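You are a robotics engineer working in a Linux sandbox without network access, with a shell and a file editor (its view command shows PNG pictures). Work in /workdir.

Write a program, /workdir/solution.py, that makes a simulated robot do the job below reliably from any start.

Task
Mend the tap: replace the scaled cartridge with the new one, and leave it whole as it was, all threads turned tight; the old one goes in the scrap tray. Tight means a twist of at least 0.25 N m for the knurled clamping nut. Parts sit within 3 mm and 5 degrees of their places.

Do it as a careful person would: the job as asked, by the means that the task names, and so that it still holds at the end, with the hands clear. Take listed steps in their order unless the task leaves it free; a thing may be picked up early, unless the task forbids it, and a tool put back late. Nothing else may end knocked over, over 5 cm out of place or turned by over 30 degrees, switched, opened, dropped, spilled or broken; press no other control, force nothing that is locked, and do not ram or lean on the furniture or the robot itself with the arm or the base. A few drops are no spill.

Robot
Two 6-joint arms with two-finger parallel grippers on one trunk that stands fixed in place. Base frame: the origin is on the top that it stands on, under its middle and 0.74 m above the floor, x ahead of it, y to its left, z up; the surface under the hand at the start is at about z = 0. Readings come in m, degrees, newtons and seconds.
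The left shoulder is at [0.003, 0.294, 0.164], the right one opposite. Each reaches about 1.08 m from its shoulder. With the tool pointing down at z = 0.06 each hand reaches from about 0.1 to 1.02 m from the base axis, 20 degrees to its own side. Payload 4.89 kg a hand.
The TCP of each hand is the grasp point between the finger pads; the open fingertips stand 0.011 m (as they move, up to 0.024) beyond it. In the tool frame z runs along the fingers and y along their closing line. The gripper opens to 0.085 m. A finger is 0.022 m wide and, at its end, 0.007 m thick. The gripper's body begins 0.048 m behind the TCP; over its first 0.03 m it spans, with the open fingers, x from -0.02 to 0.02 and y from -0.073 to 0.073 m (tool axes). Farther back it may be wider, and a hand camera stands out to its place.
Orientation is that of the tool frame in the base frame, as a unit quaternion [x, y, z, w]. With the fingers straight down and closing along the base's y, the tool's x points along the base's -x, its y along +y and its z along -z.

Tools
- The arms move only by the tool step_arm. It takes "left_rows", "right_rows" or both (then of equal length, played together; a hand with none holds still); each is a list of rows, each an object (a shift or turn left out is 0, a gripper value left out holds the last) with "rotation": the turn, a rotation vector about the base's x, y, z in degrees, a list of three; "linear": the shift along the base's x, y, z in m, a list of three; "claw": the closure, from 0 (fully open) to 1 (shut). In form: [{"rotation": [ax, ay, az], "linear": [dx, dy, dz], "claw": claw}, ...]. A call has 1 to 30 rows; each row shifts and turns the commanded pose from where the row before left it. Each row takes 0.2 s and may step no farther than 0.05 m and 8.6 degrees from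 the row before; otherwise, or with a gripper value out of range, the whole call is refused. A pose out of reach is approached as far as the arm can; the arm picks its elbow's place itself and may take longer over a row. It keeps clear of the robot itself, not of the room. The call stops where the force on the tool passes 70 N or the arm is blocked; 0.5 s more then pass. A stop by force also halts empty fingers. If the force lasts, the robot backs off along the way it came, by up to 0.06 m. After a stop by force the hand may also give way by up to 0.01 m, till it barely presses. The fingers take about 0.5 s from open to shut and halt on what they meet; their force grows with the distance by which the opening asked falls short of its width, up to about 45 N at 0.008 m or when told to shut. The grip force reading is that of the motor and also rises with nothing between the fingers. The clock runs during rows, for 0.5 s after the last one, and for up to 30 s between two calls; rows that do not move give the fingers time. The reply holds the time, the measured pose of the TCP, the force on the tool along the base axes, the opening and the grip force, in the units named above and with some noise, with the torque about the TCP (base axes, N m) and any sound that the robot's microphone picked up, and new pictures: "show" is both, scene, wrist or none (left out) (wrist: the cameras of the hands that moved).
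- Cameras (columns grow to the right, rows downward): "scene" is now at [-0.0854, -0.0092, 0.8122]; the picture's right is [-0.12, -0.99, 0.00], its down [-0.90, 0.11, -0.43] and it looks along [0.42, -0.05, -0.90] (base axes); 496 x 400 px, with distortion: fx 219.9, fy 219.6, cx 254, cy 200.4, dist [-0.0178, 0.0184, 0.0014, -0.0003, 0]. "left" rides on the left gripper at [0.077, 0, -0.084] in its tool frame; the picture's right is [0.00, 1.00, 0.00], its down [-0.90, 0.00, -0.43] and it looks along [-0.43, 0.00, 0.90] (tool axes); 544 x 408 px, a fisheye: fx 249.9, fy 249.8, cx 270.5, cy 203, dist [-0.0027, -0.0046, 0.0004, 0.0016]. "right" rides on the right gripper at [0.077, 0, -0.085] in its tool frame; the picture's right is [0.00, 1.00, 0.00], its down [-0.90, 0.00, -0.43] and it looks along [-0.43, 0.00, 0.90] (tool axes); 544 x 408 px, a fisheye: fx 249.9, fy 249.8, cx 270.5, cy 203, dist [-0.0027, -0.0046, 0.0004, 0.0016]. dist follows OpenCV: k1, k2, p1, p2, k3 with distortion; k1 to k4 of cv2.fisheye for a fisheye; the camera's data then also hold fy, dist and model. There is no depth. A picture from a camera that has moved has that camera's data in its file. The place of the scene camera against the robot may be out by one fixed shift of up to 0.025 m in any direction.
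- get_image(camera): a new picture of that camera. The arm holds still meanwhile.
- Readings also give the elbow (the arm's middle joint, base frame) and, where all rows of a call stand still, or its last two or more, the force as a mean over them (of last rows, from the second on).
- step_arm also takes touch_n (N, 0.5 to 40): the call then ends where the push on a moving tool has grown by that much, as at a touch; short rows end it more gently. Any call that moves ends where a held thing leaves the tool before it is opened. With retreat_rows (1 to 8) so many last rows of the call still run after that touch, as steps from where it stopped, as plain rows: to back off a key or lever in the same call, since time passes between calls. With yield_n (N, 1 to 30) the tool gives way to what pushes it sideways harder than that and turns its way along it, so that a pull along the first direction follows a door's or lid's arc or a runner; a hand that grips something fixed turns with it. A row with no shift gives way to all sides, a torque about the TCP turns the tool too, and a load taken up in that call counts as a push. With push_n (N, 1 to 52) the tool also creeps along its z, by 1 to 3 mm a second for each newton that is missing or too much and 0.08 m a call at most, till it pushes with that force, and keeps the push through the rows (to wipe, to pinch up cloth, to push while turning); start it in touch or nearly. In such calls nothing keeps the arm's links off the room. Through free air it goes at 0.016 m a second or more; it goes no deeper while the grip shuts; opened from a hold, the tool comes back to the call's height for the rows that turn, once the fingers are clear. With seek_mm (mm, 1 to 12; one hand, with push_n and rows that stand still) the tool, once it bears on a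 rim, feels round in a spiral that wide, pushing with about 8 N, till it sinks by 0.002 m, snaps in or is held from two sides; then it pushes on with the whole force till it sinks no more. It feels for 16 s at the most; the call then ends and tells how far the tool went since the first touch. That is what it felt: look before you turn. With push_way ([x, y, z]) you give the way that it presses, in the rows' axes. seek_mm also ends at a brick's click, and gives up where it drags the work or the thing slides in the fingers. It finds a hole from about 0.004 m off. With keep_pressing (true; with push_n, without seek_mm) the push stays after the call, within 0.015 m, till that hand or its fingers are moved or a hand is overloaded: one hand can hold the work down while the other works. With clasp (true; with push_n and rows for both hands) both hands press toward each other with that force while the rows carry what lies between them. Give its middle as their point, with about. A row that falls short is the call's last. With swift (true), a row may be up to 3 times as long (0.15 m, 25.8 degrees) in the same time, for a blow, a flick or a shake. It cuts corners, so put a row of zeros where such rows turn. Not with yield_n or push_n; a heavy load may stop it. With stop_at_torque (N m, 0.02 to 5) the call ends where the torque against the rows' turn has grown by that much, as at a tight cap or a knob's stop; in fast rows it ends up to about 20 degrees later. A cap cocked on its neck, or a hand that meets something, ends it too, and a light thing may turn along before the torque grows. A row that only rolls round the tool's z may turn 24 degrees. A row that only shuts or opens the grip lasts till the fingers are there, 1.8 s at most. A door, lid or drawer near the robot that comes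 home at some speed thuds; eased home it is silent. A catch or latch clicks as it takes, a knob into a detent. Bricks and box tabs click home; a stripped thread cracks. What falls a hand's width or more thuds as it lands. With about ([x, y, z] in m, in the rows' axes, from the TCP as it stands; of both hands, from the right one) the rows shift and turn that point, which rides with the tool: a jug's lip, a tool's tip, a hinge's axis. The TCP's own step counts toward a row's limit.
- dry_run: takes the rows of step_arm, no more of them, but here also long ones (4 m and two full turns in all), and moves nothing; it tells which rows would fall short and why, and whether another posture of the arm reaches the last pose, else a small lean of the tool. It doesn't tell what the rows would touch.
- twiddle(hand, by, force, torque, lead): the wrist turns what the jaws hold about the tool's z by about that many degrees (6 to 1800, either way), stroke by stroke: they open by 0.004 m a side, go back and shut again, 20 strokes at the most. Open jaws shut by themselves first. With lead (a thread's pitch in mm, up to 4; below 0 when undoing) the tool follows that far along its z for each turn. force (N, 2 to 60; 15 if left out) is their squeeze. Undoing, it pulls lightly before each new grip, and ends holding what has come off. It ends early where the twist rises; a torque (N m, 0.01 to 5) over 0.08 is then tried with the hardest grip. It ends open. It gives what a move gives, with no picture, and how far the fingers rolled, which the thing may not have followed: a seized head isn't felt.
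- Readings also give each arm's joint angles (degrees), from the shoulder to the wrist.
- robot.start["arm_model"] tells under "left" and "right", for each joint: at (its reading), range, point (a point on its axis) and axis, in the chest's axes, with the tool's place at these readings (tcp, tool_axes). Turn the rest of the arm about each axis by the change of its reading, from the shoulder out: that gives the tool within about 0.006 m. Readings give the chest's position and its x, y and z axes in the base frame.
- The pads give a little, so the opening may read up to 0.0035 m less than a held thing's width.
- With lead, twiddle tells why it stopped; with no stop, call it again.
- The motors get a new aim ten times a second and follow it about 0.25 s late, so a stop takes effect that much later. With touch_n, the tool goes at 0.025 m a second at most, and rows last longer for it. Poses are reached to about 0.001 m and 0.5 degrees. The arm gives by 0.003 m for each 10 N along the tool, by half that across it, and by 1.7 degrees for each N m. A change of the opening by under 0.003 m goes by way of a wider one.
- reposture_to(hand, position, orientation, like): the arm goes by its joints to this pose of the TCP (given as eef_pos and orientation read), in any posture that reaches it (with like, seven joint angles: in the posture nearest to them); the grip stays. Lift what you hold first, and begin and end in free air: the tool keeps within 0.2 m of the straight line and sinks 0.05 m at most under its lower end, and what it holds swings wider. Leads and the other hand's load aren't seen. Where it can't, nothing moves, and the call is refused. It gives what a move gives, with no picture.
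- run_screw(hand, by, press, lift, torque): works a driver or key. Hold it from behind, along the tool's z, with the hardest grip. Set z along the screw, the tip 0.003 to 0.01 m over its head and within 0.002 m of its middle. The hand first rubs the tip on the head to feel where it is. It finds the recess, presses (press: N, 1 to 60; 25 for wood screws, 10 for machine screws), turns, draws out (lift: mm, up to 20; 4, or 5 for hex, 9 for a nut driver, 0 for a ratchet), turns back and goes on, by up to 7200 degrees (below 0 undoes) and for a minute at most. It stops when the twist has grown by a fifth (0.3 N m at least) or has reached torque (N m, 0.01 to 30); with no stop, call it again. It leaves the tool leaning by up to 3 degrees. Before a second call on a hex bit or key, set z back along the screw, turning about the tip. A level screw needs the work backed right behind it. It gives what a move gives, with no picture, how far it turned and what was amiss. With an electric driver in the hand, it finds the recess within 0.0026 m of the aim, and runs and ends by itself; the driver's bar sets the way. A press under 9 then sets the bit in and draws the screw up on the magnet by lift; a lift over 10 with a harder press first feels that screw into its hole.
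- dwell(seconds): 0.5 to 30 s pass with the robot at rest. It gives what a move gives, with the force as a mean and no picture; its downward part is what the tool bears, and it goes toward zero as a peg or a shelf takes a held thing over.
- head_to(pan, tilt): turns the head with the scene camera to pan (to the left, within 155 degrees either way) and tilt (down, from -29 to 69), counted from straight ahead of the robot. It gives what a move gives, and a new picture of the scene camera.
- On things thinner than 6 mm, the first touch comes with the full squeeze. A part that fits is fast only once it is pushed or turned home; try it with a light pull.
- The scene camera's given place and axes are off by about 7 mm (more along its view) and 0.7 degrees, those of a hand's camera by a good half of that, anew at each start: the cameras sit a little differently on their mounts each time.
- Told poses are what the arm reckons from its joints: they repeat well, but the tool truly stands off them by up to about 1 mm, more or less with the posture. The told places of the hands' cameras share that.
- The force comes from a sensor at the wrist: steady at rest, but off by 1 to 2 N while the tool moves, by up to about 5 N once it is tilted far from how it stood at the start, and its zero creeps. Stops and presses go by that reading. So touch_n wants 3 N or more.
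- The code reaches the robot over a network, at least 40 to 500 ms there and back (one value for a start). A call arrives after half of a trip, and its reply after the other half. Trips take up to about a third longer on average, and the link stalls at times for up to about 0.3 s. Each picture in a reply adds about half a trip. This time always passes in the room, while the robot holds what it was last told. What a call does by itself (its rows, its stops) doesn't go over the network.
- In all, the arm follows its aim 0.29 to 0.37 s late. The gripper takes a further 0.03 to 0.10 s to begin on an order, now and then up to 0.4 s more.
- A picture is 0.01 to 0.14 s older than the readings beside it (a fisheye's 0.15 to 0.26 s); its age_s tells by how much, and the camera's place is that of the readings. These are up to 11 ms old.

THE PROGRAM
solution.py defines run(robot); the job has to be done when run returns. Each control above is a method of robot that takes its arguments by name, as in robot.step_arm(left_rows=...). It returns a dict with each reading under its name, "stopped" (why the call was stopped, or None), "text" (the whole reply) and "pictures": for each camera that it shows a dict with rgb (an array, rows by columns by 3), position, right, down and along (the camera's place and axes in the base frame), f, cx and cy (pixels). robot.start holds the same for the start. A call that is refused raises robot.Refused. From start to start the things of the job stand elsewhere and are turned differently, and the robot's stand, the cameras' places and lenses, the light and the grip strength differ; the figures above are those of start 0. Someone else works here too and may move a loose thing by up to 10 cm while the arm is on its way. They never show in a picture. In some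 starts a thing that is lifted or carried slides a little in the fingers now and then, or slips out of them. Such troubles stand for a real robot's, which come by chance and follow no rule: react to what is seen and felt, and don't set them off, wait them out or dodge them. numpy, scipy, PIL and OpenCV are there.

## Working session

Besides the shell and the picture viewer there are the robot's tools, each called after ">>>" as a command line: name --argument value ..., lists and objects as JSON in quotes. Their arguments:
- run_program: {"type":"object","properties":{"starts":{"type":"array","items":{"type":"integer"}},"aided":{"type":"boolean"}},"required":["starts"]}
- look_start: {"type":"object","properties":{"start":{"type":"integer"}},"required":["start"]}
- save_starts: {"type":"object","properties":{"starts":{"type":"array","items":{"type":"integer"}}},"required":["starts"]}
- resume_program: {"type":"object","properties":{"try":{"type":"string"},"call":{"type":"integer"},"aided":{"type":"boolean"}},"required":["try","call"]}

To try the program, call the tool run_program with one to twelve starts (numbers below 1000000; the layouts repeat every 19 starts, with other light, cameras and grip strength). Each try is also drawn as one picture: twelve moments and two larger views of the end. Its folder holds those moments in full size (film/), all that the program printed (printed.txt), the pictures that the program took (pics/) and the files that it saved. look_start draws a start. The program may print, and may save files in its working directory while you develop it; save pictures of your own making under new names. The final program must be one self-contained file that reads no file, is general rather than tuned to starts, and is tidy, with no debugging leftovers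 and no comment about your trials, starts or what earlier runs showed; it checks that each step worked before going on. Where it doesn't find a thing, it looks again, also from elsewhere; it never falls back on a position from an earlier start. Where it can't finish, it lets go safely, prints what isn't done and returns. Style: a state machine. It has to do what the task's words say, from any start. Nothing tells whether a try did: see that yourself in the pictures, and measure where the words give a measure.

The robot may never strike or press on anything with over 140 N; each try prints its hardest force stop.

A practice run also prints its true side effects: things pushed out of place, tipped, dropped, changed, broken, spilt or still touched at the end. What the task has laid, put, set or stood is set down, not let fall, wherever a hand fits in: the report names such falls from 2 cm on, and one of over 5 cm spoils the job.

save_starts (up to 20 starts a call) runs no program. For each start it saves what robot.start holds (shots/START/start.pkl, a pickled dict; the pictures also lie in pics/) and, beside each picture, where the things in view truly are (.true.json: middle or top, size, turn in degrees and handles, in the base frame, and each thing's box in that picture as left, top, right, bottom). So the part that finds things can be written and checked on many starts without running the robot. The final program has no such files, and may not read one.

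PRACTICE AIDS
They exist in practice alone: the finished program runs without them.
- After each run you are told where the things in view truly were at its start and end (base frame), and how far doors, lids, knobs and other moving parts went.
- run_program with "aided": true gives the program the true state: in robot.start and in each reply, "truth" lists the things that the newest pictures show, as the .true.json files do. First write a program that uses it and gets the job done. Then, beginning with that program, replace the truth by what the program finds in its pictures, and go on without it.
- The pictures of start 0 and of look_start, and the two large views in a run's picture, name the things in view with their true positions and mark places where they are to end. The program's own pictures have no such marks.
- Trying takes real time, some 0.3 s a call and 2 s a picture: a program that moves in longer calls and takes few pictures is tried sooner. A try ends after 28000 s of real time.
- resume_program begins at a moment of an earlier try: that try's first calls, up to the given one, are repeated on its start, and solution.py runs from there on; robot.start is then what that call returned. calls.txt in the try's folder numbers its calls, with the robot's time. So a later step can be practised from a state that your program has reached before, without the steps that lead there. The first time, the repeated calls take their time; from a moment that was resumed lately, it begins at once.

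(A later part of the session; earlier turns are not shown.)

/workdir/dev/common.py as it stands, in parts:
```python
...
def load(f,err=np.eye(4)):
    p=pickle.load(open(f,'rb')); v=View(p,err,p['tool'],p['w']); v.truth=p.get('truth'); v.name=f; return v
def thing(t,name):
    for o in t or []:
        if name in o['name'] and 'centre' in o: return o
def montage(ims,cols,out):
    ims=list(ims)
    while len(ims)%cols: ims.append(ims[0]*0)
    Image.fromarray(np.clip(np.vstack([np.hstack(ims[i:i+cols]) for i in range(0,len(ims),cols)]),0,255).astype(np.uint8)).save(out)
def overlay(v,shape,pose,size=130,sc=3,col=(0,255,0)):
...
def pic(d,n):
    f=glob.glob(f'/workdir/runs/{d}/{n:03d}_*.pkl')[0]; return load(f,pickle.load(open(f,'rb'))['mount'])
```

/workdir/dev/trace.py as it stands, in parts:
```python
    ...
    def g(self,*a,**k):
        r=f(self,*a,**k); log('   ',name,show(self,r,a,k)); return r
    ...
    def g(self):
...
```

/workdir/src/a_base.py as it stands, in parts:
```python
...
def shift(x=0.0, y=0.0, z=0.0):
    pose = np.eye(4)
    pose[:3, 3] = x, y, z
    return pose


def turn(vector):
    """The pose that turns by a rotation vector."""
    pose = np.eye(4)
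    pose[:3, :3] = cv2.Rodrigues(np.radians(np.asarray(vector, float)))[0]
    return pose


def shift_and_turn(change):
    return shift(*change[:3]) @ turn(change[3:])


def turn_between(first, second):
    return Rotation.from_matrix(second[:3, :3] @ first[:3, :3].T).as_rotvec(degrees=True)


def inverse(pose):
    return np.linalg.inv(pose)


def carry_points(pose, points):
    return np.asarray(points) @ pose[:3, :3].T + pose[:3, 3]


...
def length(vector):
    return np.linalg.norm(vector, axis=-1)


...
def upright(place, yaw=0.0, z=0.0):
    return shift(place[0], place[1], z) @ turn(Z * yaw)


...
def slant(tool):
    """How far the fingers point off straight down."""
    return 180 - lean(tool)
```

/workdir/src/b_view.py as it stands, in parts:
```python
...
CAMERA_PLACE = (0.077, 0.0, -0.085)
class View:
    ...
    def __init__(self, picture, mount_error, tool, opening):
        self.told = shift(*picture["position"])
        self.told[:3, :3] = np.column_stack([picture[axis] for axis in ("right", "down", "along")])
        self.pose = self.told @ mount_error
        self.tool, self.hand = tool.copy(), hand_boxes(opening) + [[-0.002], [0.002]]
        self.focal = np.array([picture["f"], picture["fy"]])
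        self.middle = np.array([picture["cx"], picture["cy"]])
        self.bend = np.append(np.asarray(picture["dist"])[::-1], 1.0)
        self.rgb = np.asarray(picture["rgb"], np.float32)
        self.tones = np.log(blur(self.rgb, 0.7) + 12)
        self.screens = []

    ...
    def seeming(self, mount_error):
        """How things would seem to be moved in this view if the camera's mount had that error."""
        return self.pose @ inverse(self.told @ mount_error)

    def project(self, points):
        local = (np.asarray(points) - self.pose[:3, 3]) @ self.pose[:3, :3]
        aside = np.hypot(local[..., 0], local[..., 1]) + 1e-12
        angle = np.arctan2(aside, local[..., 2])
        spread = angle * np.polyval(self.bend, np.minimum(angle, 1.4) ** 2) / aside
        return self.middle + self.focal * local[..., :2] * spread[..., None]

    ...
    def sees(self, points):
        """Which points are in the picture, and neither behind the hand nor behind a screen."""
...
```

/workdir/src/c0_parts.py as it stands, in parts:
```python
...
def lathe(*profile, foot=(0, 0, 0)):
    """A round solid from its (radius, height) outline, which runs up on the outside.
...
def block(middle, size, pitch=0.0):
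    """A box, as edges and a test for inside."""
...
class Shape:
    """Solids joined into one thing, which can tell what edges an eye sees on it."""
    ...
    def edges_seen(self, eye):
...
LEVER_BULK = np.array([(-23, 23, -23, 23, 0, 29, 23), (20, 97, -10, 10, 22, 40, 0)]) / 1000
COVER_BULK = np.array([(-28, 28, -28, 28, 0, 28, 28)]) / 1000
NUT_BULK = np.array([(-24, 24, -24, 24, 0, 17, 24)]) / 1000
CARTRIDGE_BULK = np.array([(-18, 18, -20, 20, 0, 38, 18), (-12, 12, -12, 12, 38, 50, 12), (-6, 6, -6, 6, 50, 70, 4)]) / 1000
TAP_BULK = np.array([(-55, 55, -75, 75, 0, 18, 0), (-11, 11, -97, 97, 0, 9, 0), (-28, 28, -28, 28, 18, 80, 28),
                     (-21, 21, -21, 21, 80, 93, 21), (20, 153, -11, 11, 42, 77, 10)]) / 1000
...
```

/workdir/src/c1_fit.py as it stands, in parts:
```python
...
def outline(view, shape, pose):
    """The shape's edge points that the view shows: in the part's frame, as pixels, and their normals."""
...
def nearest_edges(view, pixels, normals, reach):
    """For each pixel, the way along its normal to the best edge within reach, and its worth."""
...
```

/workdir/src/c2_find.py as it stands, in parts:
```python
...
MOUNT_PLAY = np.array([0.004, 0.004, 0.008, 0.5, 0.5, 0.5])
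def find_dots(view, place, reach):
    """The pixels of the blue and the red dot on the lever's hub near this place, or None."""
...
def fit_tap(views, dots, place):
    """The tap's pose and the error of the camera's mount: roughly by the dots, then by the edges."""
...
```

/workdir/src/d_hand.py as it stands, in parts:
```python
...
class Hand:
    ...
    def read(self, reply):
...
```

View /workdir/v1.png

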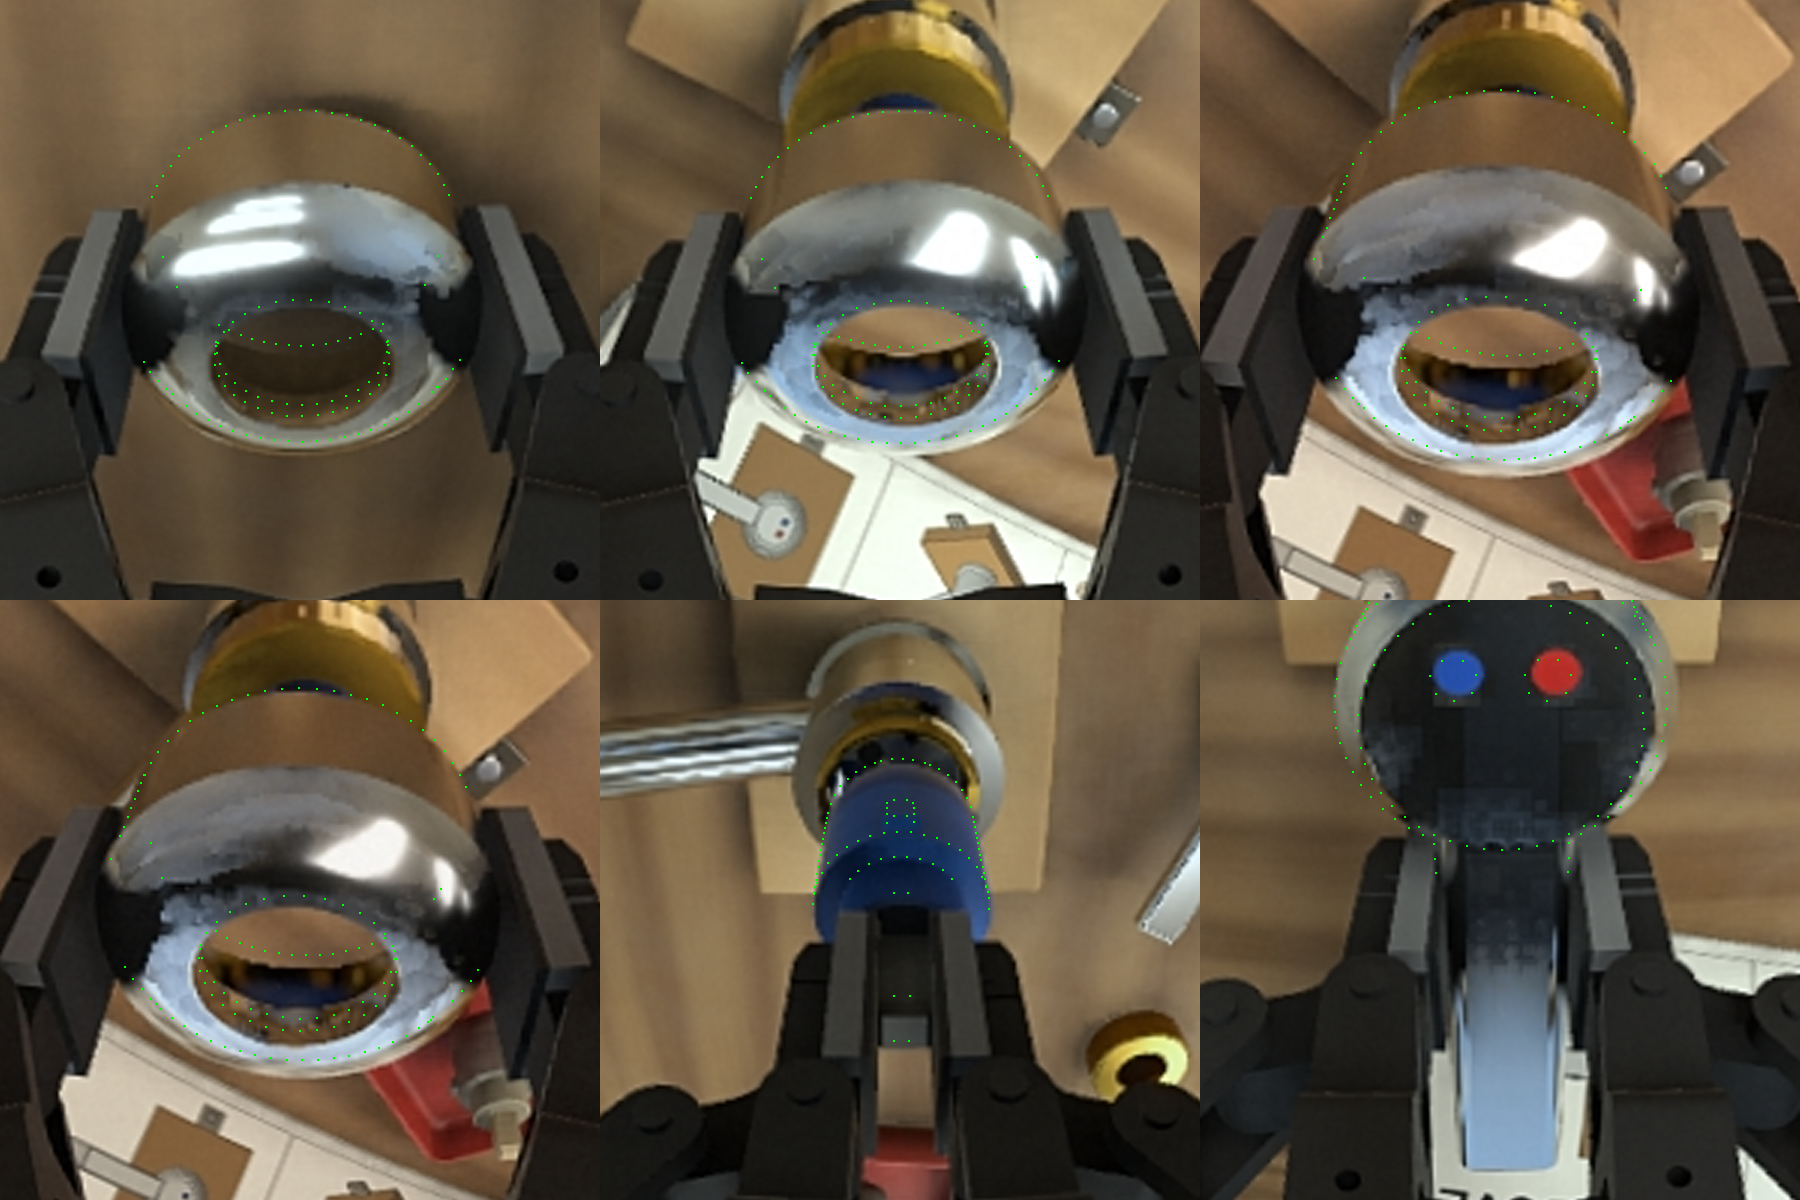

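```bash
cd /workdir && grep -n "    tap \|close_on\|lower\|seen\|settle" runs/017_start2/log.txt | head -34 | cut -c1-130; cat > dev/t14.py <<'E'
from common import *
for d in ('017_start1','017_start2'):
    for n in (6,9,10,11,12,13,14,15,43,44):
        v=pic(d,n); r=inverse(v.tool)@v.told
        print(d,n,r[:3,3]*1000,turn_between(np.eye(4),r), slant(v.tool).round(2))
    m=pickle.load(open(v.name,'rb'))['mount']; print(m[:3,3]*1000,turn_between(np.eye(4),m))
print([o for o in v.truth])
E
cd dev; python3 t14.py
```

```text
8:    tap [285.9 -49.3  -0.3] y0.1 l0.0
14:    close_on True t82.4 p[324.5 -49.7 139.9] r-37 s0 f[-0.5  0.4  1.4] mz-0.18 w20.0 
16:    seen pic16 ['0.44 [285.2 -49.5 110.2] y-0.0 l0.0']
29:    close_on True t126.5 p[285.7 -48.9 102.5] r-159 s1 f[-4.6  3.4  4. ] mz-0.02 w56.9 
31:    seen pic21 ['0.33 [285.4 -51.4  79.9] y-126.3 l0.0']
44:    close_on True t162.4 p[286.5 -50.1 103.7] r125 s0 f[0.3 1.  1.2] mz0.13 w49.7 
46:    seen pic26 ['0.50 [285.4 -49.6  81.7] y158.1 l0.0']
50:    close_on True t173.6 p[285.3 -49.5 106.4] r-144 s0 f[-4.1 -0.5  3.6] mz0.03 w49.7 
54:    close_on True t187.4 p[285.3 -49.5 107.8] r-144 s0 f[-3.5  0.3  2.8] mz-0.03 w49.7 
58:    close_on True t200.8 p[285.4 -49.4 109.5] r-144 s0 f[-3.8 -0.3  1.8] mz-0.03 w49.1 
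62:    close_on True t214.3 p[285.4 -49.3 110.4] r-144 s0 f[-4.3  0.6  1.9] mz-0.01 w49.1 
78:    close_on True t254.6 p[286.1 -50.2 133.2] r-129 s0 f[-1.5  0.5  1.5] mz0.0 w10.1 
80:    seen pic31 ['0.39 [285.7 -49.   57.7] y179.0 l0.0']
98:    close_on True t315.5 p[230.2 157.1  75.5] r-149 s0 f[-0.1  0.2  1.4] mz0.01 w10.1 
100:    seen pic40 ['0.50 [228.4 159.5   0. ] y-91.7 l0.0']
104:    settle None t325.6 p[287.8 -48.7 175.9] r-41 s0 f[0.  0.4 0.9] mz0.01 w10.1 
108:    lower True proud 0.2 at [-0.2 -0.2 58.2] y-0.2 l0.3
113:    seen pic44 ['0.41 [286.7 -49.3  57.7] y0.9 l0.4']
119:    close_on True t369.7 p[ 333.2 -234.3   23. ] r-123 s0 f[0.6 0.3 1.9] mz0.0 w49.7 
121:    seen pic48 ['0.54 [ 332.  -231.4    0. ] y-136.0 l0.0']
125:    settle None t386.4 p[283.9 -48.9 158.3] r139 s0 f[0.8 0.4 0.1] mz0.01 w49.7 
128:    lower True proud 6.0 at [ 0.4  0.2 88. ] y-180.0 l0.3
134:    close_on True t407.0 p[287.4 -49.5 108.5] r146 s1 f[ 0.  10.3  2.2] mz-0.03 w49.7 
137:    close_on True t419.9 p[287.1 -49.5 108.4] r146 s1 f[-0.8  9.6  3.4] mz-0.05 w48.8 
140:    close_on True t434.0 p[287.1 -49.6 107.8] r146 s1 f[-1.   9.6  3.7] mz-0.06 w49.1 
143:    close_on True t448.6 p[286.9 -49.5 107.3] r146 s1 f[-0.1 10.4  0.8] mz0.0 w49.1 
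147:    seen pic52 ['0.48 [285.9 -49.7  82.5] y-5.3 l1.9']
152:  !! Setback('it is no longer where it was seen') t486.0 p[ 431.1 -150.4   71.6] r-131 s0 f[0.  0.7 1.2] mz0.01 w72.4 
153:    seen pic56 ['0.03 [ 448.  -150.8    0. ] y-113.2 l0.0']
160:    close_on True t518.5 p[ 500.1 -145.2   22. ] r-90 s0 f[0.8 0.5 1.7] mz0.0 w56.3 
162:    seen pic63 ['0.42 [ 500.2 -145.9    0. ] y-65.3 l0.0']
166:    settle None t530.0 p[285.6 -50.7 157.8] r4 s0 f[0.6 0.6 1. ] mz-0.02 w56.3 
175:    lower False proud 3.7 at [-0.5 -0.1 83.9] y44.9 l0.2
190:    close_on True t581.9 p[ 428.8 -320.7   21.6] r-162 s0 f[0.5 0.5 1.3] mz0.02 w56.9 
017_start1 6 [ 76.932   0.277 -84.555] [-20.061 -19.843  88.27 ] 0.16
017_start1 9 [ 77.305  -0.416 -84.838] [-19.981 -19.855  88.322] 0.26
017_start1 10 [ 76.932   0.669 -84.823] [-19.956 -19.818  88.407] 0.26
017_start1 11 [ 76.197  -0.129 -84.833] [-20.082 -19.943  88.201] 0.26
017_start1 12 [ 76.416  -0.455 -84.719] [-19.951 -19.997  88.252] 0.26
017_start1 13 [ 76.248  -0.086 -84.683] [-19.931 -20.01   88.225] 0.36
017_start1 14 [ 76.613   0.353 -84.539] [-20.153 -20.025  88.269] 0.11
017_start1 15 [ 77.191  -0.309 -84.671] [-19.833 -19.947  88.234] 0.36
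017_start1 43 [ 76.426  -0.022 -84.617] [-19.951 -20.088  88.212] 0.16
017_start1 44 [ 76.728   0.479 -84.6  ] [-20.086 -19.958  88.22 ] 0.0
[-0.542 -6.14  -3.665] [-0.506 -0.027  0.416]
017_start2 6 [ 76.24   -0.16  -84.797] [-20.076 -20.035  88.361] 0.32
017_start2 9 [ 76.689   0.55  -84.597] [-20.013 -19.925  88.4  ] 0.11
017_start2 10 [ 76.394  -0.322 -84.4  ] [-20.115 -20.053  88.366] 0.0
017_start2 11 [ 77.024  -0.581 -84.618] [-19.892 -20.061  88.41 ] 0.16
017_start2 12 [ 77.392   0.451 -84.747] [-19.811 -19.98   88.455] 0.16
017_start2 13 [ 77.004  -0.014 -84.499] [-19.931 -19.894  88.429] 0.23
017_start2 14 [ 76.301  -0.521 -84.885] [-19.951 -20.007  88.297] 0.26
017_start2 15 [ 76.529  -0.305 -84.652] [-20.147 -19.964  88.329] 0.11
017_start2 43 [ 76.804  -0.055 -84.646] [-20.062 -20.143  88.347] 0.11
017_start2 44 [ 77.106   0.172 -84.651] [-19.872 -19.979  88.45 ] 0.23
[4.517 0.079 7.638] [-0.208  0.282  0.164]
[{'name': 'new cartridge', 'centre': [0.285, -0.05, 0.093], 'size': [0.041, 0.035, 0.07], 'yaw': -90.0, 'tilt': 0, 'foot_top_z': [0.058, 0.128]}, {'name': 'knurled clamping nut', 'centre': [0.331, -0.232, 0.009], 'size': [0.049, 0.049, 0.017], 'yaw': -58.0, 'tilt': 0, 'foot_top_z': [0.0, 0.017]}, {'name': 'chrome tap cover', 'centre': [0.43, -0.151, 0.014], 'size': [0.056, 0.056, 0.028], 'yaw': -60.0, 'tilt': 0, 'foot_top_z': [0.0, 0.029]}, {'name': 'spare tap lever', 'centre': [0.159, -0.02, 0.02], 'size': [0.046, 0.12, 0.04], 'yaw': -29.0, 'tilt': 0, 'foot_top_z': [0.0, 0.04]}, {'name': 'scaled cartridge', 'centre': [0.376, 0.153, 0.039], 'size': [0.041, 0.035, 0.07], 'yaw': -44.0, 'tilt': 0, 'foot_top_z': [0.004, 0.074]}, {'name': 'scrap tray', 'top': [0.375, 0.155, 0.004], 'size': [0.128, 0.098], 'yaw': -111.0}, {'name': 'scrap tray', 'centre': [0.375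, 0.155, 0.014], 'size': [0.14, 0.11, 0.028], 'yaw': -111.0, 'tilt': 0, 'foot_top_z': [0.0, 0.028]}, {'name': 'tap leaflet', 'centre': [0.588, 0.197, 0.133], 'size': [0.42, 0.193, 0.265], 'yaw': -87.0, 'tilt': 0, 'foot_top_z': [0.0, 0.265]}]
```

```bash
cd /workdir && python3 - <<'E'
p='src/b_view.py'; s=open(p).read()
s=s.replace('''        self.told = shift(*picture["position"])
        self.told[:3, :3] = np.column_stack([picture[axis] for axis in ("right", "down", "along")])
''','''        self.told = shift(*carry_points(tool, CAMERA_PLACE))
        self.told[:3, :3] = np.column_stack([picture[axis] for axis in ("right", "down", "along")])
''')
open(p,'w').write(s)
E
cat > dev/t14.py <<'E'
from common import *
for d,place in (('017_start1',(.29,-.099)),('017_start2',(.29,-.05))):
    vs=[load(glob.glob(f'/workdir/runs/{d}/{n:03d}_*.pkl')[0]) for n in range(6,13)]
    place=np.array(place)
    tap,m=fit_tap(vs,[find_dots(v,place,.05) for v in vs],place)
    print(tap[:3,3]*1000,m[:3,3]*1000,turn_between(np.eye(4),m))
p=pickle.load(open(vs[3].name,'rb')); print({k:v for k,v in p.items() if k not in('rgb','truth')})
np.set_printoptions(precision=6); print(p['position'],p['right'],Rotation.from_matrix(p['tool'][:3,:3]).as_quat(),p['tool'][:3,3])
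E
cd dev; python3 t14.py; for s in 0 5 9 14; do python3 - <<E
import pickle,numpy as np
from scipy.spatial.transform import Rotation as R
s=pickle.load(open('/workdir/shots/$s/start.pkl','rb')); p=s['pictures']['right']
r=R.from_quat(s['right_orientation']); print(r.inv().apply(np.array(p['position'])-s['right_eef_pos']),r.inv().apply(p['along']),p['f'])
E
done
```

```text
[284.701 -99.404  -0.239] [-0.555 -6.033 -3.242] [-0.494 -0.062  0.408]
[285.383 -49.08    0.025] [4.385 0.074 7.806] [-0.229  0.349  0.134]
{'position': array([0.298, 0.022, 0.27 ]), 'right': array([ 0.996, -0.091, -0.001]), 'down': array([-0.082, -0.9  ,  0.429]), 'along': array([-0.039, -0.427, -0.903]), 'f': 249.9, 'cx': 270.5, 'cy': 203.0, 'fy': 249.8, 'dist': array([-0.003, -0.005,  0.   ,  0.002]), 'model': 'fisheye', 'age_s': 0.244, 'tool': array([[ 0.09 ,  0.996, -0.001,  0.291],
       [ 0.996, -0.09 ,  0.001, -0.054],
       [ 0.001, -0.001, -1.   ,  0.185],
       [ 0.   ,  0.   ,  0.   ,  1.   ]]), 'w': 0.0851, 'mount': array([[1., 0., 0., 0.],
       [0., 1., 0., 0.],
       [0., 0., 1., 0.],
       [0., 0., 0., 1.]])}
[0.2983 0.0221 0.2699] [ 0.9959 -0.0906 -0.0005] [ 0.738398  0.674364  0.       -0.001001] [ 0.2907 -0.0541  0.1852]
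[ 7.73e-02  1.00e-04 -8.47e-02] [-4.291e-01  8.000e-04  9.033e-01] 249.9
[ 0.07689985 -0.0001538  -0.0846    ] [-0.42990294 -0.0010402   0.9029    ] 249.9
[ 0.07640105  0.0004472  -0.0846    ] [-4.29201542e-01 -3.41598458e-04  9.03200000e-01] 249.9
[ 0.07639922  0.0003838  -0.08450078] [-4.29997946e-01 -5.54395891e-04  9.02802054e-01] 249.9
```

```bash
cd /workdir && python3 - <<E
import pickle,numpy as np,glob
from scipy.spatial.transform import Rotation as R
a=[]
for f in glob.glob('/workdir/shots/*/start.pkl'):
    s=pickle.load(open(f,'rb')); p=s['pictures']['right']
    r=R.from_quat(s['right_orientation']); a.append([*r.inv().apply(np.array(p['position'])-s['right_eef_pos']),p['f'],p['cx'],p['cy']])
print(len(a),np.min(a,0),np.max(a,0))
E
cat > dev/t15.py <<'E'
# bundle adjustment of shapes, mounts and placements:  t15.py rundir-glob
from common import *
M={
'cover':(lambda p:[lathe((p[0],0),(p[1],0),(p[1],p[2]),(p[1]-1,p[3]),(p[1]-4,p[4]),(p[5],p[6]),(p[7],p[6]),(p[7],p[8]),(19,p[8]),(p[0],20))],[25.5,28.2,19,22,25.5,18,28.5,13.2,26]),
'nut':(lambda p:[lathe((21,0),(p[0],0),(p[1],p[2]),(p[3],p[2]),(p[3],p[4]),(21,p[4]))],[24.3,24.3,17.1,12.7,14]),
'cartridge':(lambda p:[lathe((0,0),(p[0],0),(p[1],2.5),(p[1],p[2]),(p[3],p[2]),(p[3],p[4]),(0,p[4])),block((0,0,(49+p[5])/2),(p[6],p[6],p[5]-49)),block((0,0,p[7]),(p[8],41,p[9]))],[16.5,17.5,37.5,12.2,50,69.5,10,33.5,5,7]),
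'lever':(lambda p:[lathe((0,0),(p[0],0),(p[0],p[1]),(p[2],p[3]),(0,p[3])),block((p[4],0,p[5]),(80,p[6],p[7]),pitch=p[8]),block((0,0,1),(11.5,11.5,2)),*(lathe((0,-2),(p[9],-2),(p[9],0),(0,0),foot=np.array([p[10],s*p[11],p[3]+.001])/1000) for s in (1,-1))],[23.1,24.7,19,29.3,57,30.6,19.5,8,-8,3,-8,6]),
}
K={'chrome tap cover':'cover','knurled clamping nut':'nut','new cartridge':'cartridge','scaled cartridge':'cartridge','spare tap lever':'lever'}
BULK=dict(cover=COVER_BULK,nut=NUT_BULK,cartridge=CARTRIDGE_BULK,lever=LEVER_BULK)
par={k:np.array(v[1],float) for k,v in M.items()}; par0={k:v.copy() for k,v in par.items()}
def pts(k,p): return np.array([e[0] for own,_ in M[k][0](p) for e in own])
ds=sorted(d for g in sys.argv[1:] for d in glob.glob('/workdir/runs/'+g)); obs=[]; places={}; mounts={}
def tp(o):
    c=np.array(o['centre'][:2]); yaw=o['yaw']+90
    if 'lever' in o['name']: c=c-0.037*np.array([np.cos(np.radians(yaw)),np.sin(np.radians(yaw))])
    return upright(c,yaw,o['foot_top_z'][0])
for d in ds:
    fs=sorted(glob.glob(d+'/0*.pkl'))[5:85]; mounts[d]=pickle.load(open(fs[-1],'rb'))['mount']; T=None
    for f in fs:
        v=load(f); os_=[o for o in v.truth if o['name'] in K and 'centre' in o]
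        if T is None: T=np.array(thing(v.truth,'cover')['centre'][:2])
        for o in os_:
            P=tp(o)
            if o['tilt']>1 or length(P[:3,3]-v.pose[:3,3])>0.24: continue
            if any(q is not o and length(tp(q)[:2,3]-P[:2,3])<.02 and q['foot_top_z'][0]>P[2,3] for q in os_): continue
            key=(d,o['name'],tuple(o['centre']),o['yaw']); places.setdefault(key,[P,np.zeros(4)])
            sc=[(upright(T),np.stack([TAP_BULK[:,0:6:2],TAP_BULK[:,1:6:2]],1))]
            obs.append((d,v,K[o['name']],key,sc))
idx={};n=0
for k in par: idx[k]=n+np.arange(len(par[k])); n+=len(par[k])
for k in mounts: idx[k]=n+np.arange(6); n+=6
for k in places: idx[k]=n+np.arange(4); n+=4
print(len(obs),len(places))
PS=np.array([.001,.001,.0003,2])
def pl(key,c=0): P,x=places[key]; x=(x+c)*PS; return shift(*x[:3])@P@turn(Z*x[3])
for it,reach in enumerate((5,4,3,3,2.5,2,2,2)):
    S={k:Shape(*M[k][0](par[k])) for k in par}; D={}
    for k in par:
        b=pts(k,par[k]); D[k]=np.array([(pts(k,par[k]+1e-7*e)-b)/1e-7 for e in np.eye(len(par[k]))])
    H=np.eye(n); g=np.zeros(n); like={k:[] for k in par}
    for k in places: g[idx[k]]=-places[k][1]
    for k in par: g[idx[k]]=-(par[k]-par0[k])
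    for d,v,k,key,sc in obs:
        v.pose=v.told@mounts[d]; v.screens=sc; P=pl(key); s=S[k]
        sh=s.edges_seen(carry_points(inverse(P),v.pose[:3,3])); sh=sh[v.sees(carry_points(P,s.points[sh]))]
        if len(sh)<20: continue
        p,px,nr=outline(v,s,P); miss,w=nearest_edges(v,px,nr,reach); w=w/(1+(miss/(.4*reach))**2)*.3
        J=[v.project(carry_points(P,p+1e-3*dd[sh])) for dd in D[k]]
        J+=[v.project(carry_points(v.seeming(mounts[d]@shift_and_turn(1e-3*e*MOUNT_PLAY))@P,p)) for e in np.eye(6)]
        J+=[v.project(carry_points(pl(key,1e-3*e),p)) for e in np.eye(4)]
        J=((np.array(J)-px)*nr).sum(2)/1e-3; ii=np.concatenate([idx[k],idx[d],idx[key]])
        H[np.ix_(ii,ii)]+=J*w@J.T; g[ii]+=J*w@miss; like[k].append(np.mean(np.minimum(abs(miss),1.5)))
    st=np.linalg.solve(H,g)*1.2
    for k in par: par[k]+=st[idx[k]]
    for k in mounts: mounts[k]=mounts[k]@shift_and_turn(st[idx[k]]*MOUNT_PLAY)
    for k in places: places[k][1]+=st[idx[k]]
    print(it,{k:round(float(np.mean(x)),3) for k,x in like.items()})
for k in par: print(k,par[k].round(1))
for k,m in mounts.items(): print(k[-12:],(m[:3,3]*1000).round(1),turn_between(np.eye(4),m).round(2))
pickle.dump(mounts,open('mounts.pkl','wb'))
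ims=[]
for k in par:
    oo=sorted([o for o in obs if o[2]==k],key=lambda o:length(pl(o[3])[:3,3]-o[1].pose[:3,3]))
    for d,v,k,key,sc in [oo[0],oo[len(oo)//5],oo[len(oo)//2]]:
        v.screens=sc; ims.append(overlay(v,S[k],pl(key),150,3))
montage(ims,6,'/workdir/v1.png')
E
cd dev; time python3 t15.py '017_*'
```

```text
19 [ 7.59000000e-02 -5.00000000e-04 -8.49522302e-02  2.49900000e+02
  2.70500000e+02  2.03000000e+02] [ 7.740e-02  5.000e-04 -8.330e-02  2.499e+02  2.705e+02  2.030e+02]
192 49
0 {'cover': 1.017, 'nut': 0.972, 'cartridge': 0.926, 'lever': 0.988}
1 {'cover': 0.894, 'nut': 0.793, 'cartridge': 0.64, 'lever': 0.776}
2 {'cover': 0.811, 'nut': 0.729, 'cartridge': 0.513, 'lever': 0.679}
3 {'cover': 0.781, 'nut': 0.703, 'cartridge': 0.453, 'lever': 0.654}
4 {'cover': 0.736, 'nut': 0.666, 'cartridge': 0.416, 'lever': 0.608}
5 {'cover': 0.705, 'nut': 0.622, 'cartridge': 0.405, 'lever': 0.577}
6 {'cover': 0.664, 'nut': 0.605, 'cartridge': 0.404, 'lever': 0.562}
7 {'cover': 0.658, 'nut': 0.575, 'cartridge': 0.405, 'lever': 0.545}
cover [26.7 28.1 14.9 20.1 24.5 18.4 29.1 13.3 29.1]
nut [24.7 23.5 17.1 13.  16.6]
cartridge [16.3 17.5 36.2 12.5 49.3 68.6 10.1 31.5  6.9  5.7]
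lever [22.8 24.5 19.  29.2 55.7 31.5 18.2  1.3 -8.9  2.8 -8.   6. ]
s/017_start1 [-0.7 -5.3 -0.3] [-0.24 -0.    0.42]
s/017_start2 [ 4.6  0.2 10.5] [-0.13  0.26  0.15]
real	0m24.553s
user	0m22.280s
sys	0m2.286s
```

View /workdir/v1.png

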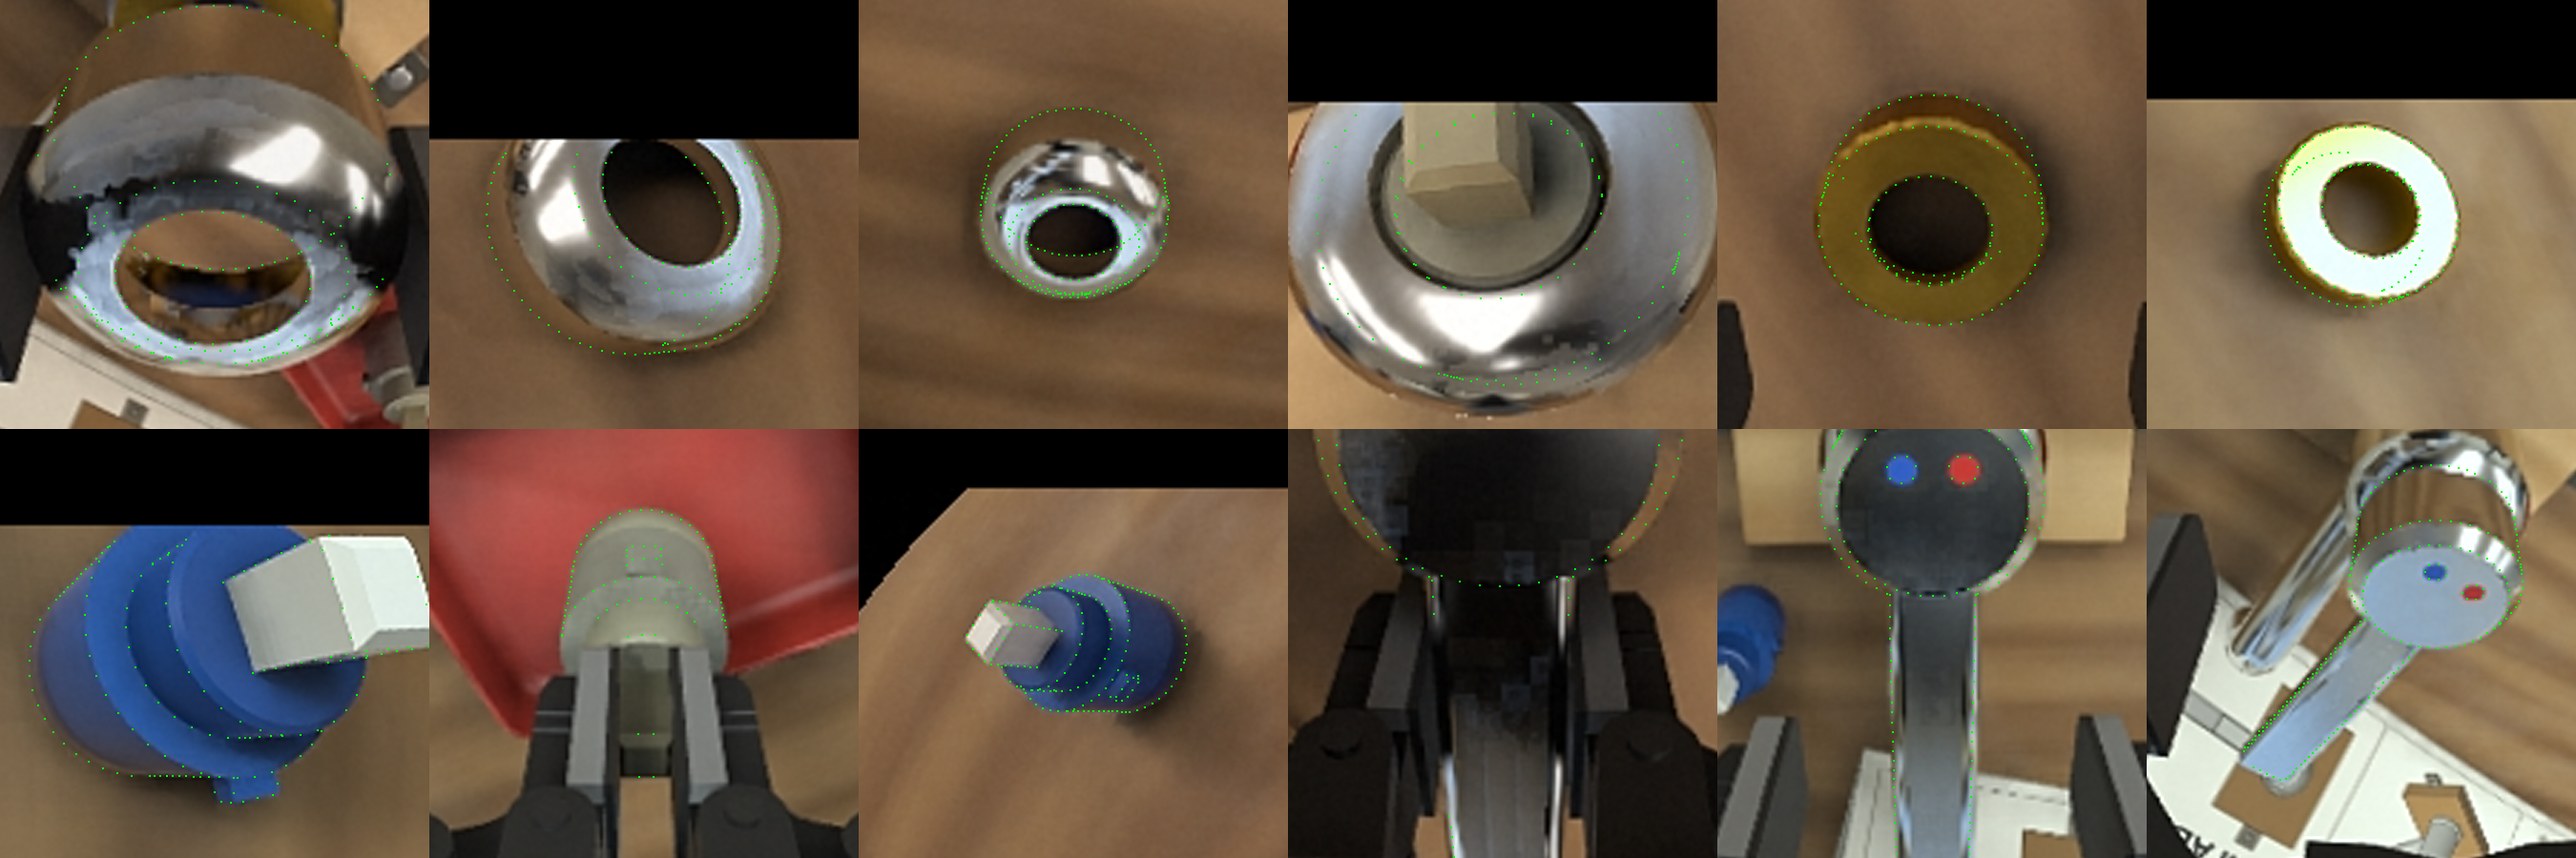

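```bash
cd /workdir/dev && python3 - <<'E'
s=open('t15.py').read()
a=s.index("'cover':(lambda"); b=s.index("}\nK=")
s=s[:a]+'''
'cover':(lambda p:[lathe((p[0],0),(p[1],0),*[(p[3]+(p[1]-p[3])*np.cos(a),p[2]+(p[4]-p[2])*np.sin(a)) for a in np.radians([0,18,36,54,72,90])],(p[5],p[4]),(p[5],p[6]),(p[0],p[6]))],[26,28.1,17,16,28.6,13.2,21.5]),
'nut':(lambda p:[lathe((21,0),(p[0],0),(p[1],p[2]),(p[3],p[2]),(p[3],p[4]),(21,p[4]))],[24.3,24.3,17.1,12.9,12]),
'cartridge':(lambda p:[lathe((0,0),(p[0],0),(p[1],2.5),(p[1],p[2]),(p[3],p[2]),(p[3],p[4]),(0,p[4])),block((0,0,(49+p[5])/2),(p[6],p[6],p[5]-49)),block((0,0,p[7]),(p[8],41,p[9]))],[16.3,17.5,36.2,12.5,49.5,68.6,10,31.5,6.9,5.7]),
'lever':(lambda p:[lathe((0,0),(p[0],0),(p[0],p[1]),(p[2],p[3]),(0,p[3])),block((p[4],0,p[5]),(80,p[6],5+.01*p[7]),pitch=p[8]),block((0,0,1),(11.5,11.5,2)),*(lathe((0,-2),(p[9],-2),(p[9],0),(0,0),foot=np.array([p[10],s*p[11],p[3]+.001])/1000) for s in (1,-1))],[22.9,24.7,19,29.3,57,30.6,19,0,-8,2.8,-8,6]),
'board':(lambda p:[block((p[3],0,p[2]/2),p[:3])],[110.1,150.1,18,0]),
'''+s[b:]
s=s.replace("            if o['tilt']>1 or","            if P[2,3]>.005 and f.split('_')[-1][:-4] not in o['name']: continue\n            if o['tilt']>1 or")
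s=s.replace("            obs.append((d,v,K[o['name']],key,sc))","""            obs.append((d,v,K[o['name']],key,sc))
        if 'find_tap' in f or 'inspect' in f:
            places.setdefault((d,'b'),[upright(T),np.zeros(4)]); obs.append((d,v,'board',(d,'b'),[]))""")
s=s.replace("for k in par:\n    oo","for k in list(par)[:4]:\n    oo").replace("(5,4,3,3,2.5,2,2,2)","(5,4,3,3,3,2.5,2,2,2,2,2,2)").replace("150,3))","150,2))")
s+='''
for k,(P,x) in list(places.items()):
    if abs(P[2,3]-.11)<.002 or k[1]=='b': print(k[0][-7:],k[1],(pl(k)[:3,3]*1000).round(2))
'''
open('t15.py','w').write(s)
E
time python3 t15.py '017_*'
```

```text
190 48
0 {'cover': 0.993, 'nut': 0.87, 'cartridge': 0.919, 'lever': 0.963, 'board': 0.785}
1 {'cover': 0.801, 'nut': 0.67, 'cartridge': 0.543, 'lever': 0.734, 'board': 0.544}
2 {'cover': 0.707, 'nut': 0.594, 'cartridge': 0.43, 'lever': 0.642, 'board': 0.483}
3 {'cover': 0.661, 'nut': 0.549, 'cartridge': 0.396, 'lever': 0.637, 'board': 0.468}
4 {'cover': 0.633, 'nut': 0.54, 'cartridge': 0.396, 'lever': 0.636, 'board': 0.466}
5 {'cover': 0.595, 'nut': 0.527, 'cartridge': 0.388, 'lever': 0.609, 'board': 0.451}
6 {'cover': 0.568, 'nut': 0.51, 'cartridge': 0.384, 'lever': 0.58, 'board': 0.441}
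7 {'cover': 0.549, 'nut': 0.52, 'cartridge': 0.384, 'lever': 0.571, 'board': 0.441}
8 {'cover': 0.543, 'nut': 0.496, 'cartridge': 0.386, 'lever': 0.565, 'board': 0.44}
9 {'cover': 0.539, 'nut': 0.625, 'cartridge': 0.385, 'lever': 0.559, 'board': 0.441}
10 {'cover': 0.538, 'nut': 0.529, 'cartridge': 0.386, 'lever': 0.554, 'board': 0.442}
11 {'cover': 0.535, 'nut': 0.489, 'cartridge': 0.385, 'lever': 0.547, 'board': 0.441}
cover [26.5 28.3 13.4 14.6 28.9 13.3 22.1]
nut [24.7 23.5 17.1 12.9 11.6]
cartridge [16.3 17.5 36.1 12.5 49.1 68.4 10.1 31.5  7.1  5.3]
lever [22.9 24.6 19.  29.1 55.7 30.5 16.8 -0.1 -8.1  2.8 -8.   6. ]
board [108.6 148.7  16.8   0. ]
s/017_start1 [-1.  -5.3 -0.2] [-0.25  0.08  0.42]
s/017_start2 [ 4.4  0.2 10.7] [-0.11  0.34  0.16]
_start1 spare tap lever [284.95 -99.5  110.26]
_start1 b [284.55 -98.95  -0.25]
_start2 spare tap lever [285.39 -49.35 110.33]
_start2 b [285.48 -49.09   0.09]
real	0m31.963s
user	0m28.665s
sys	0m3.469s
```

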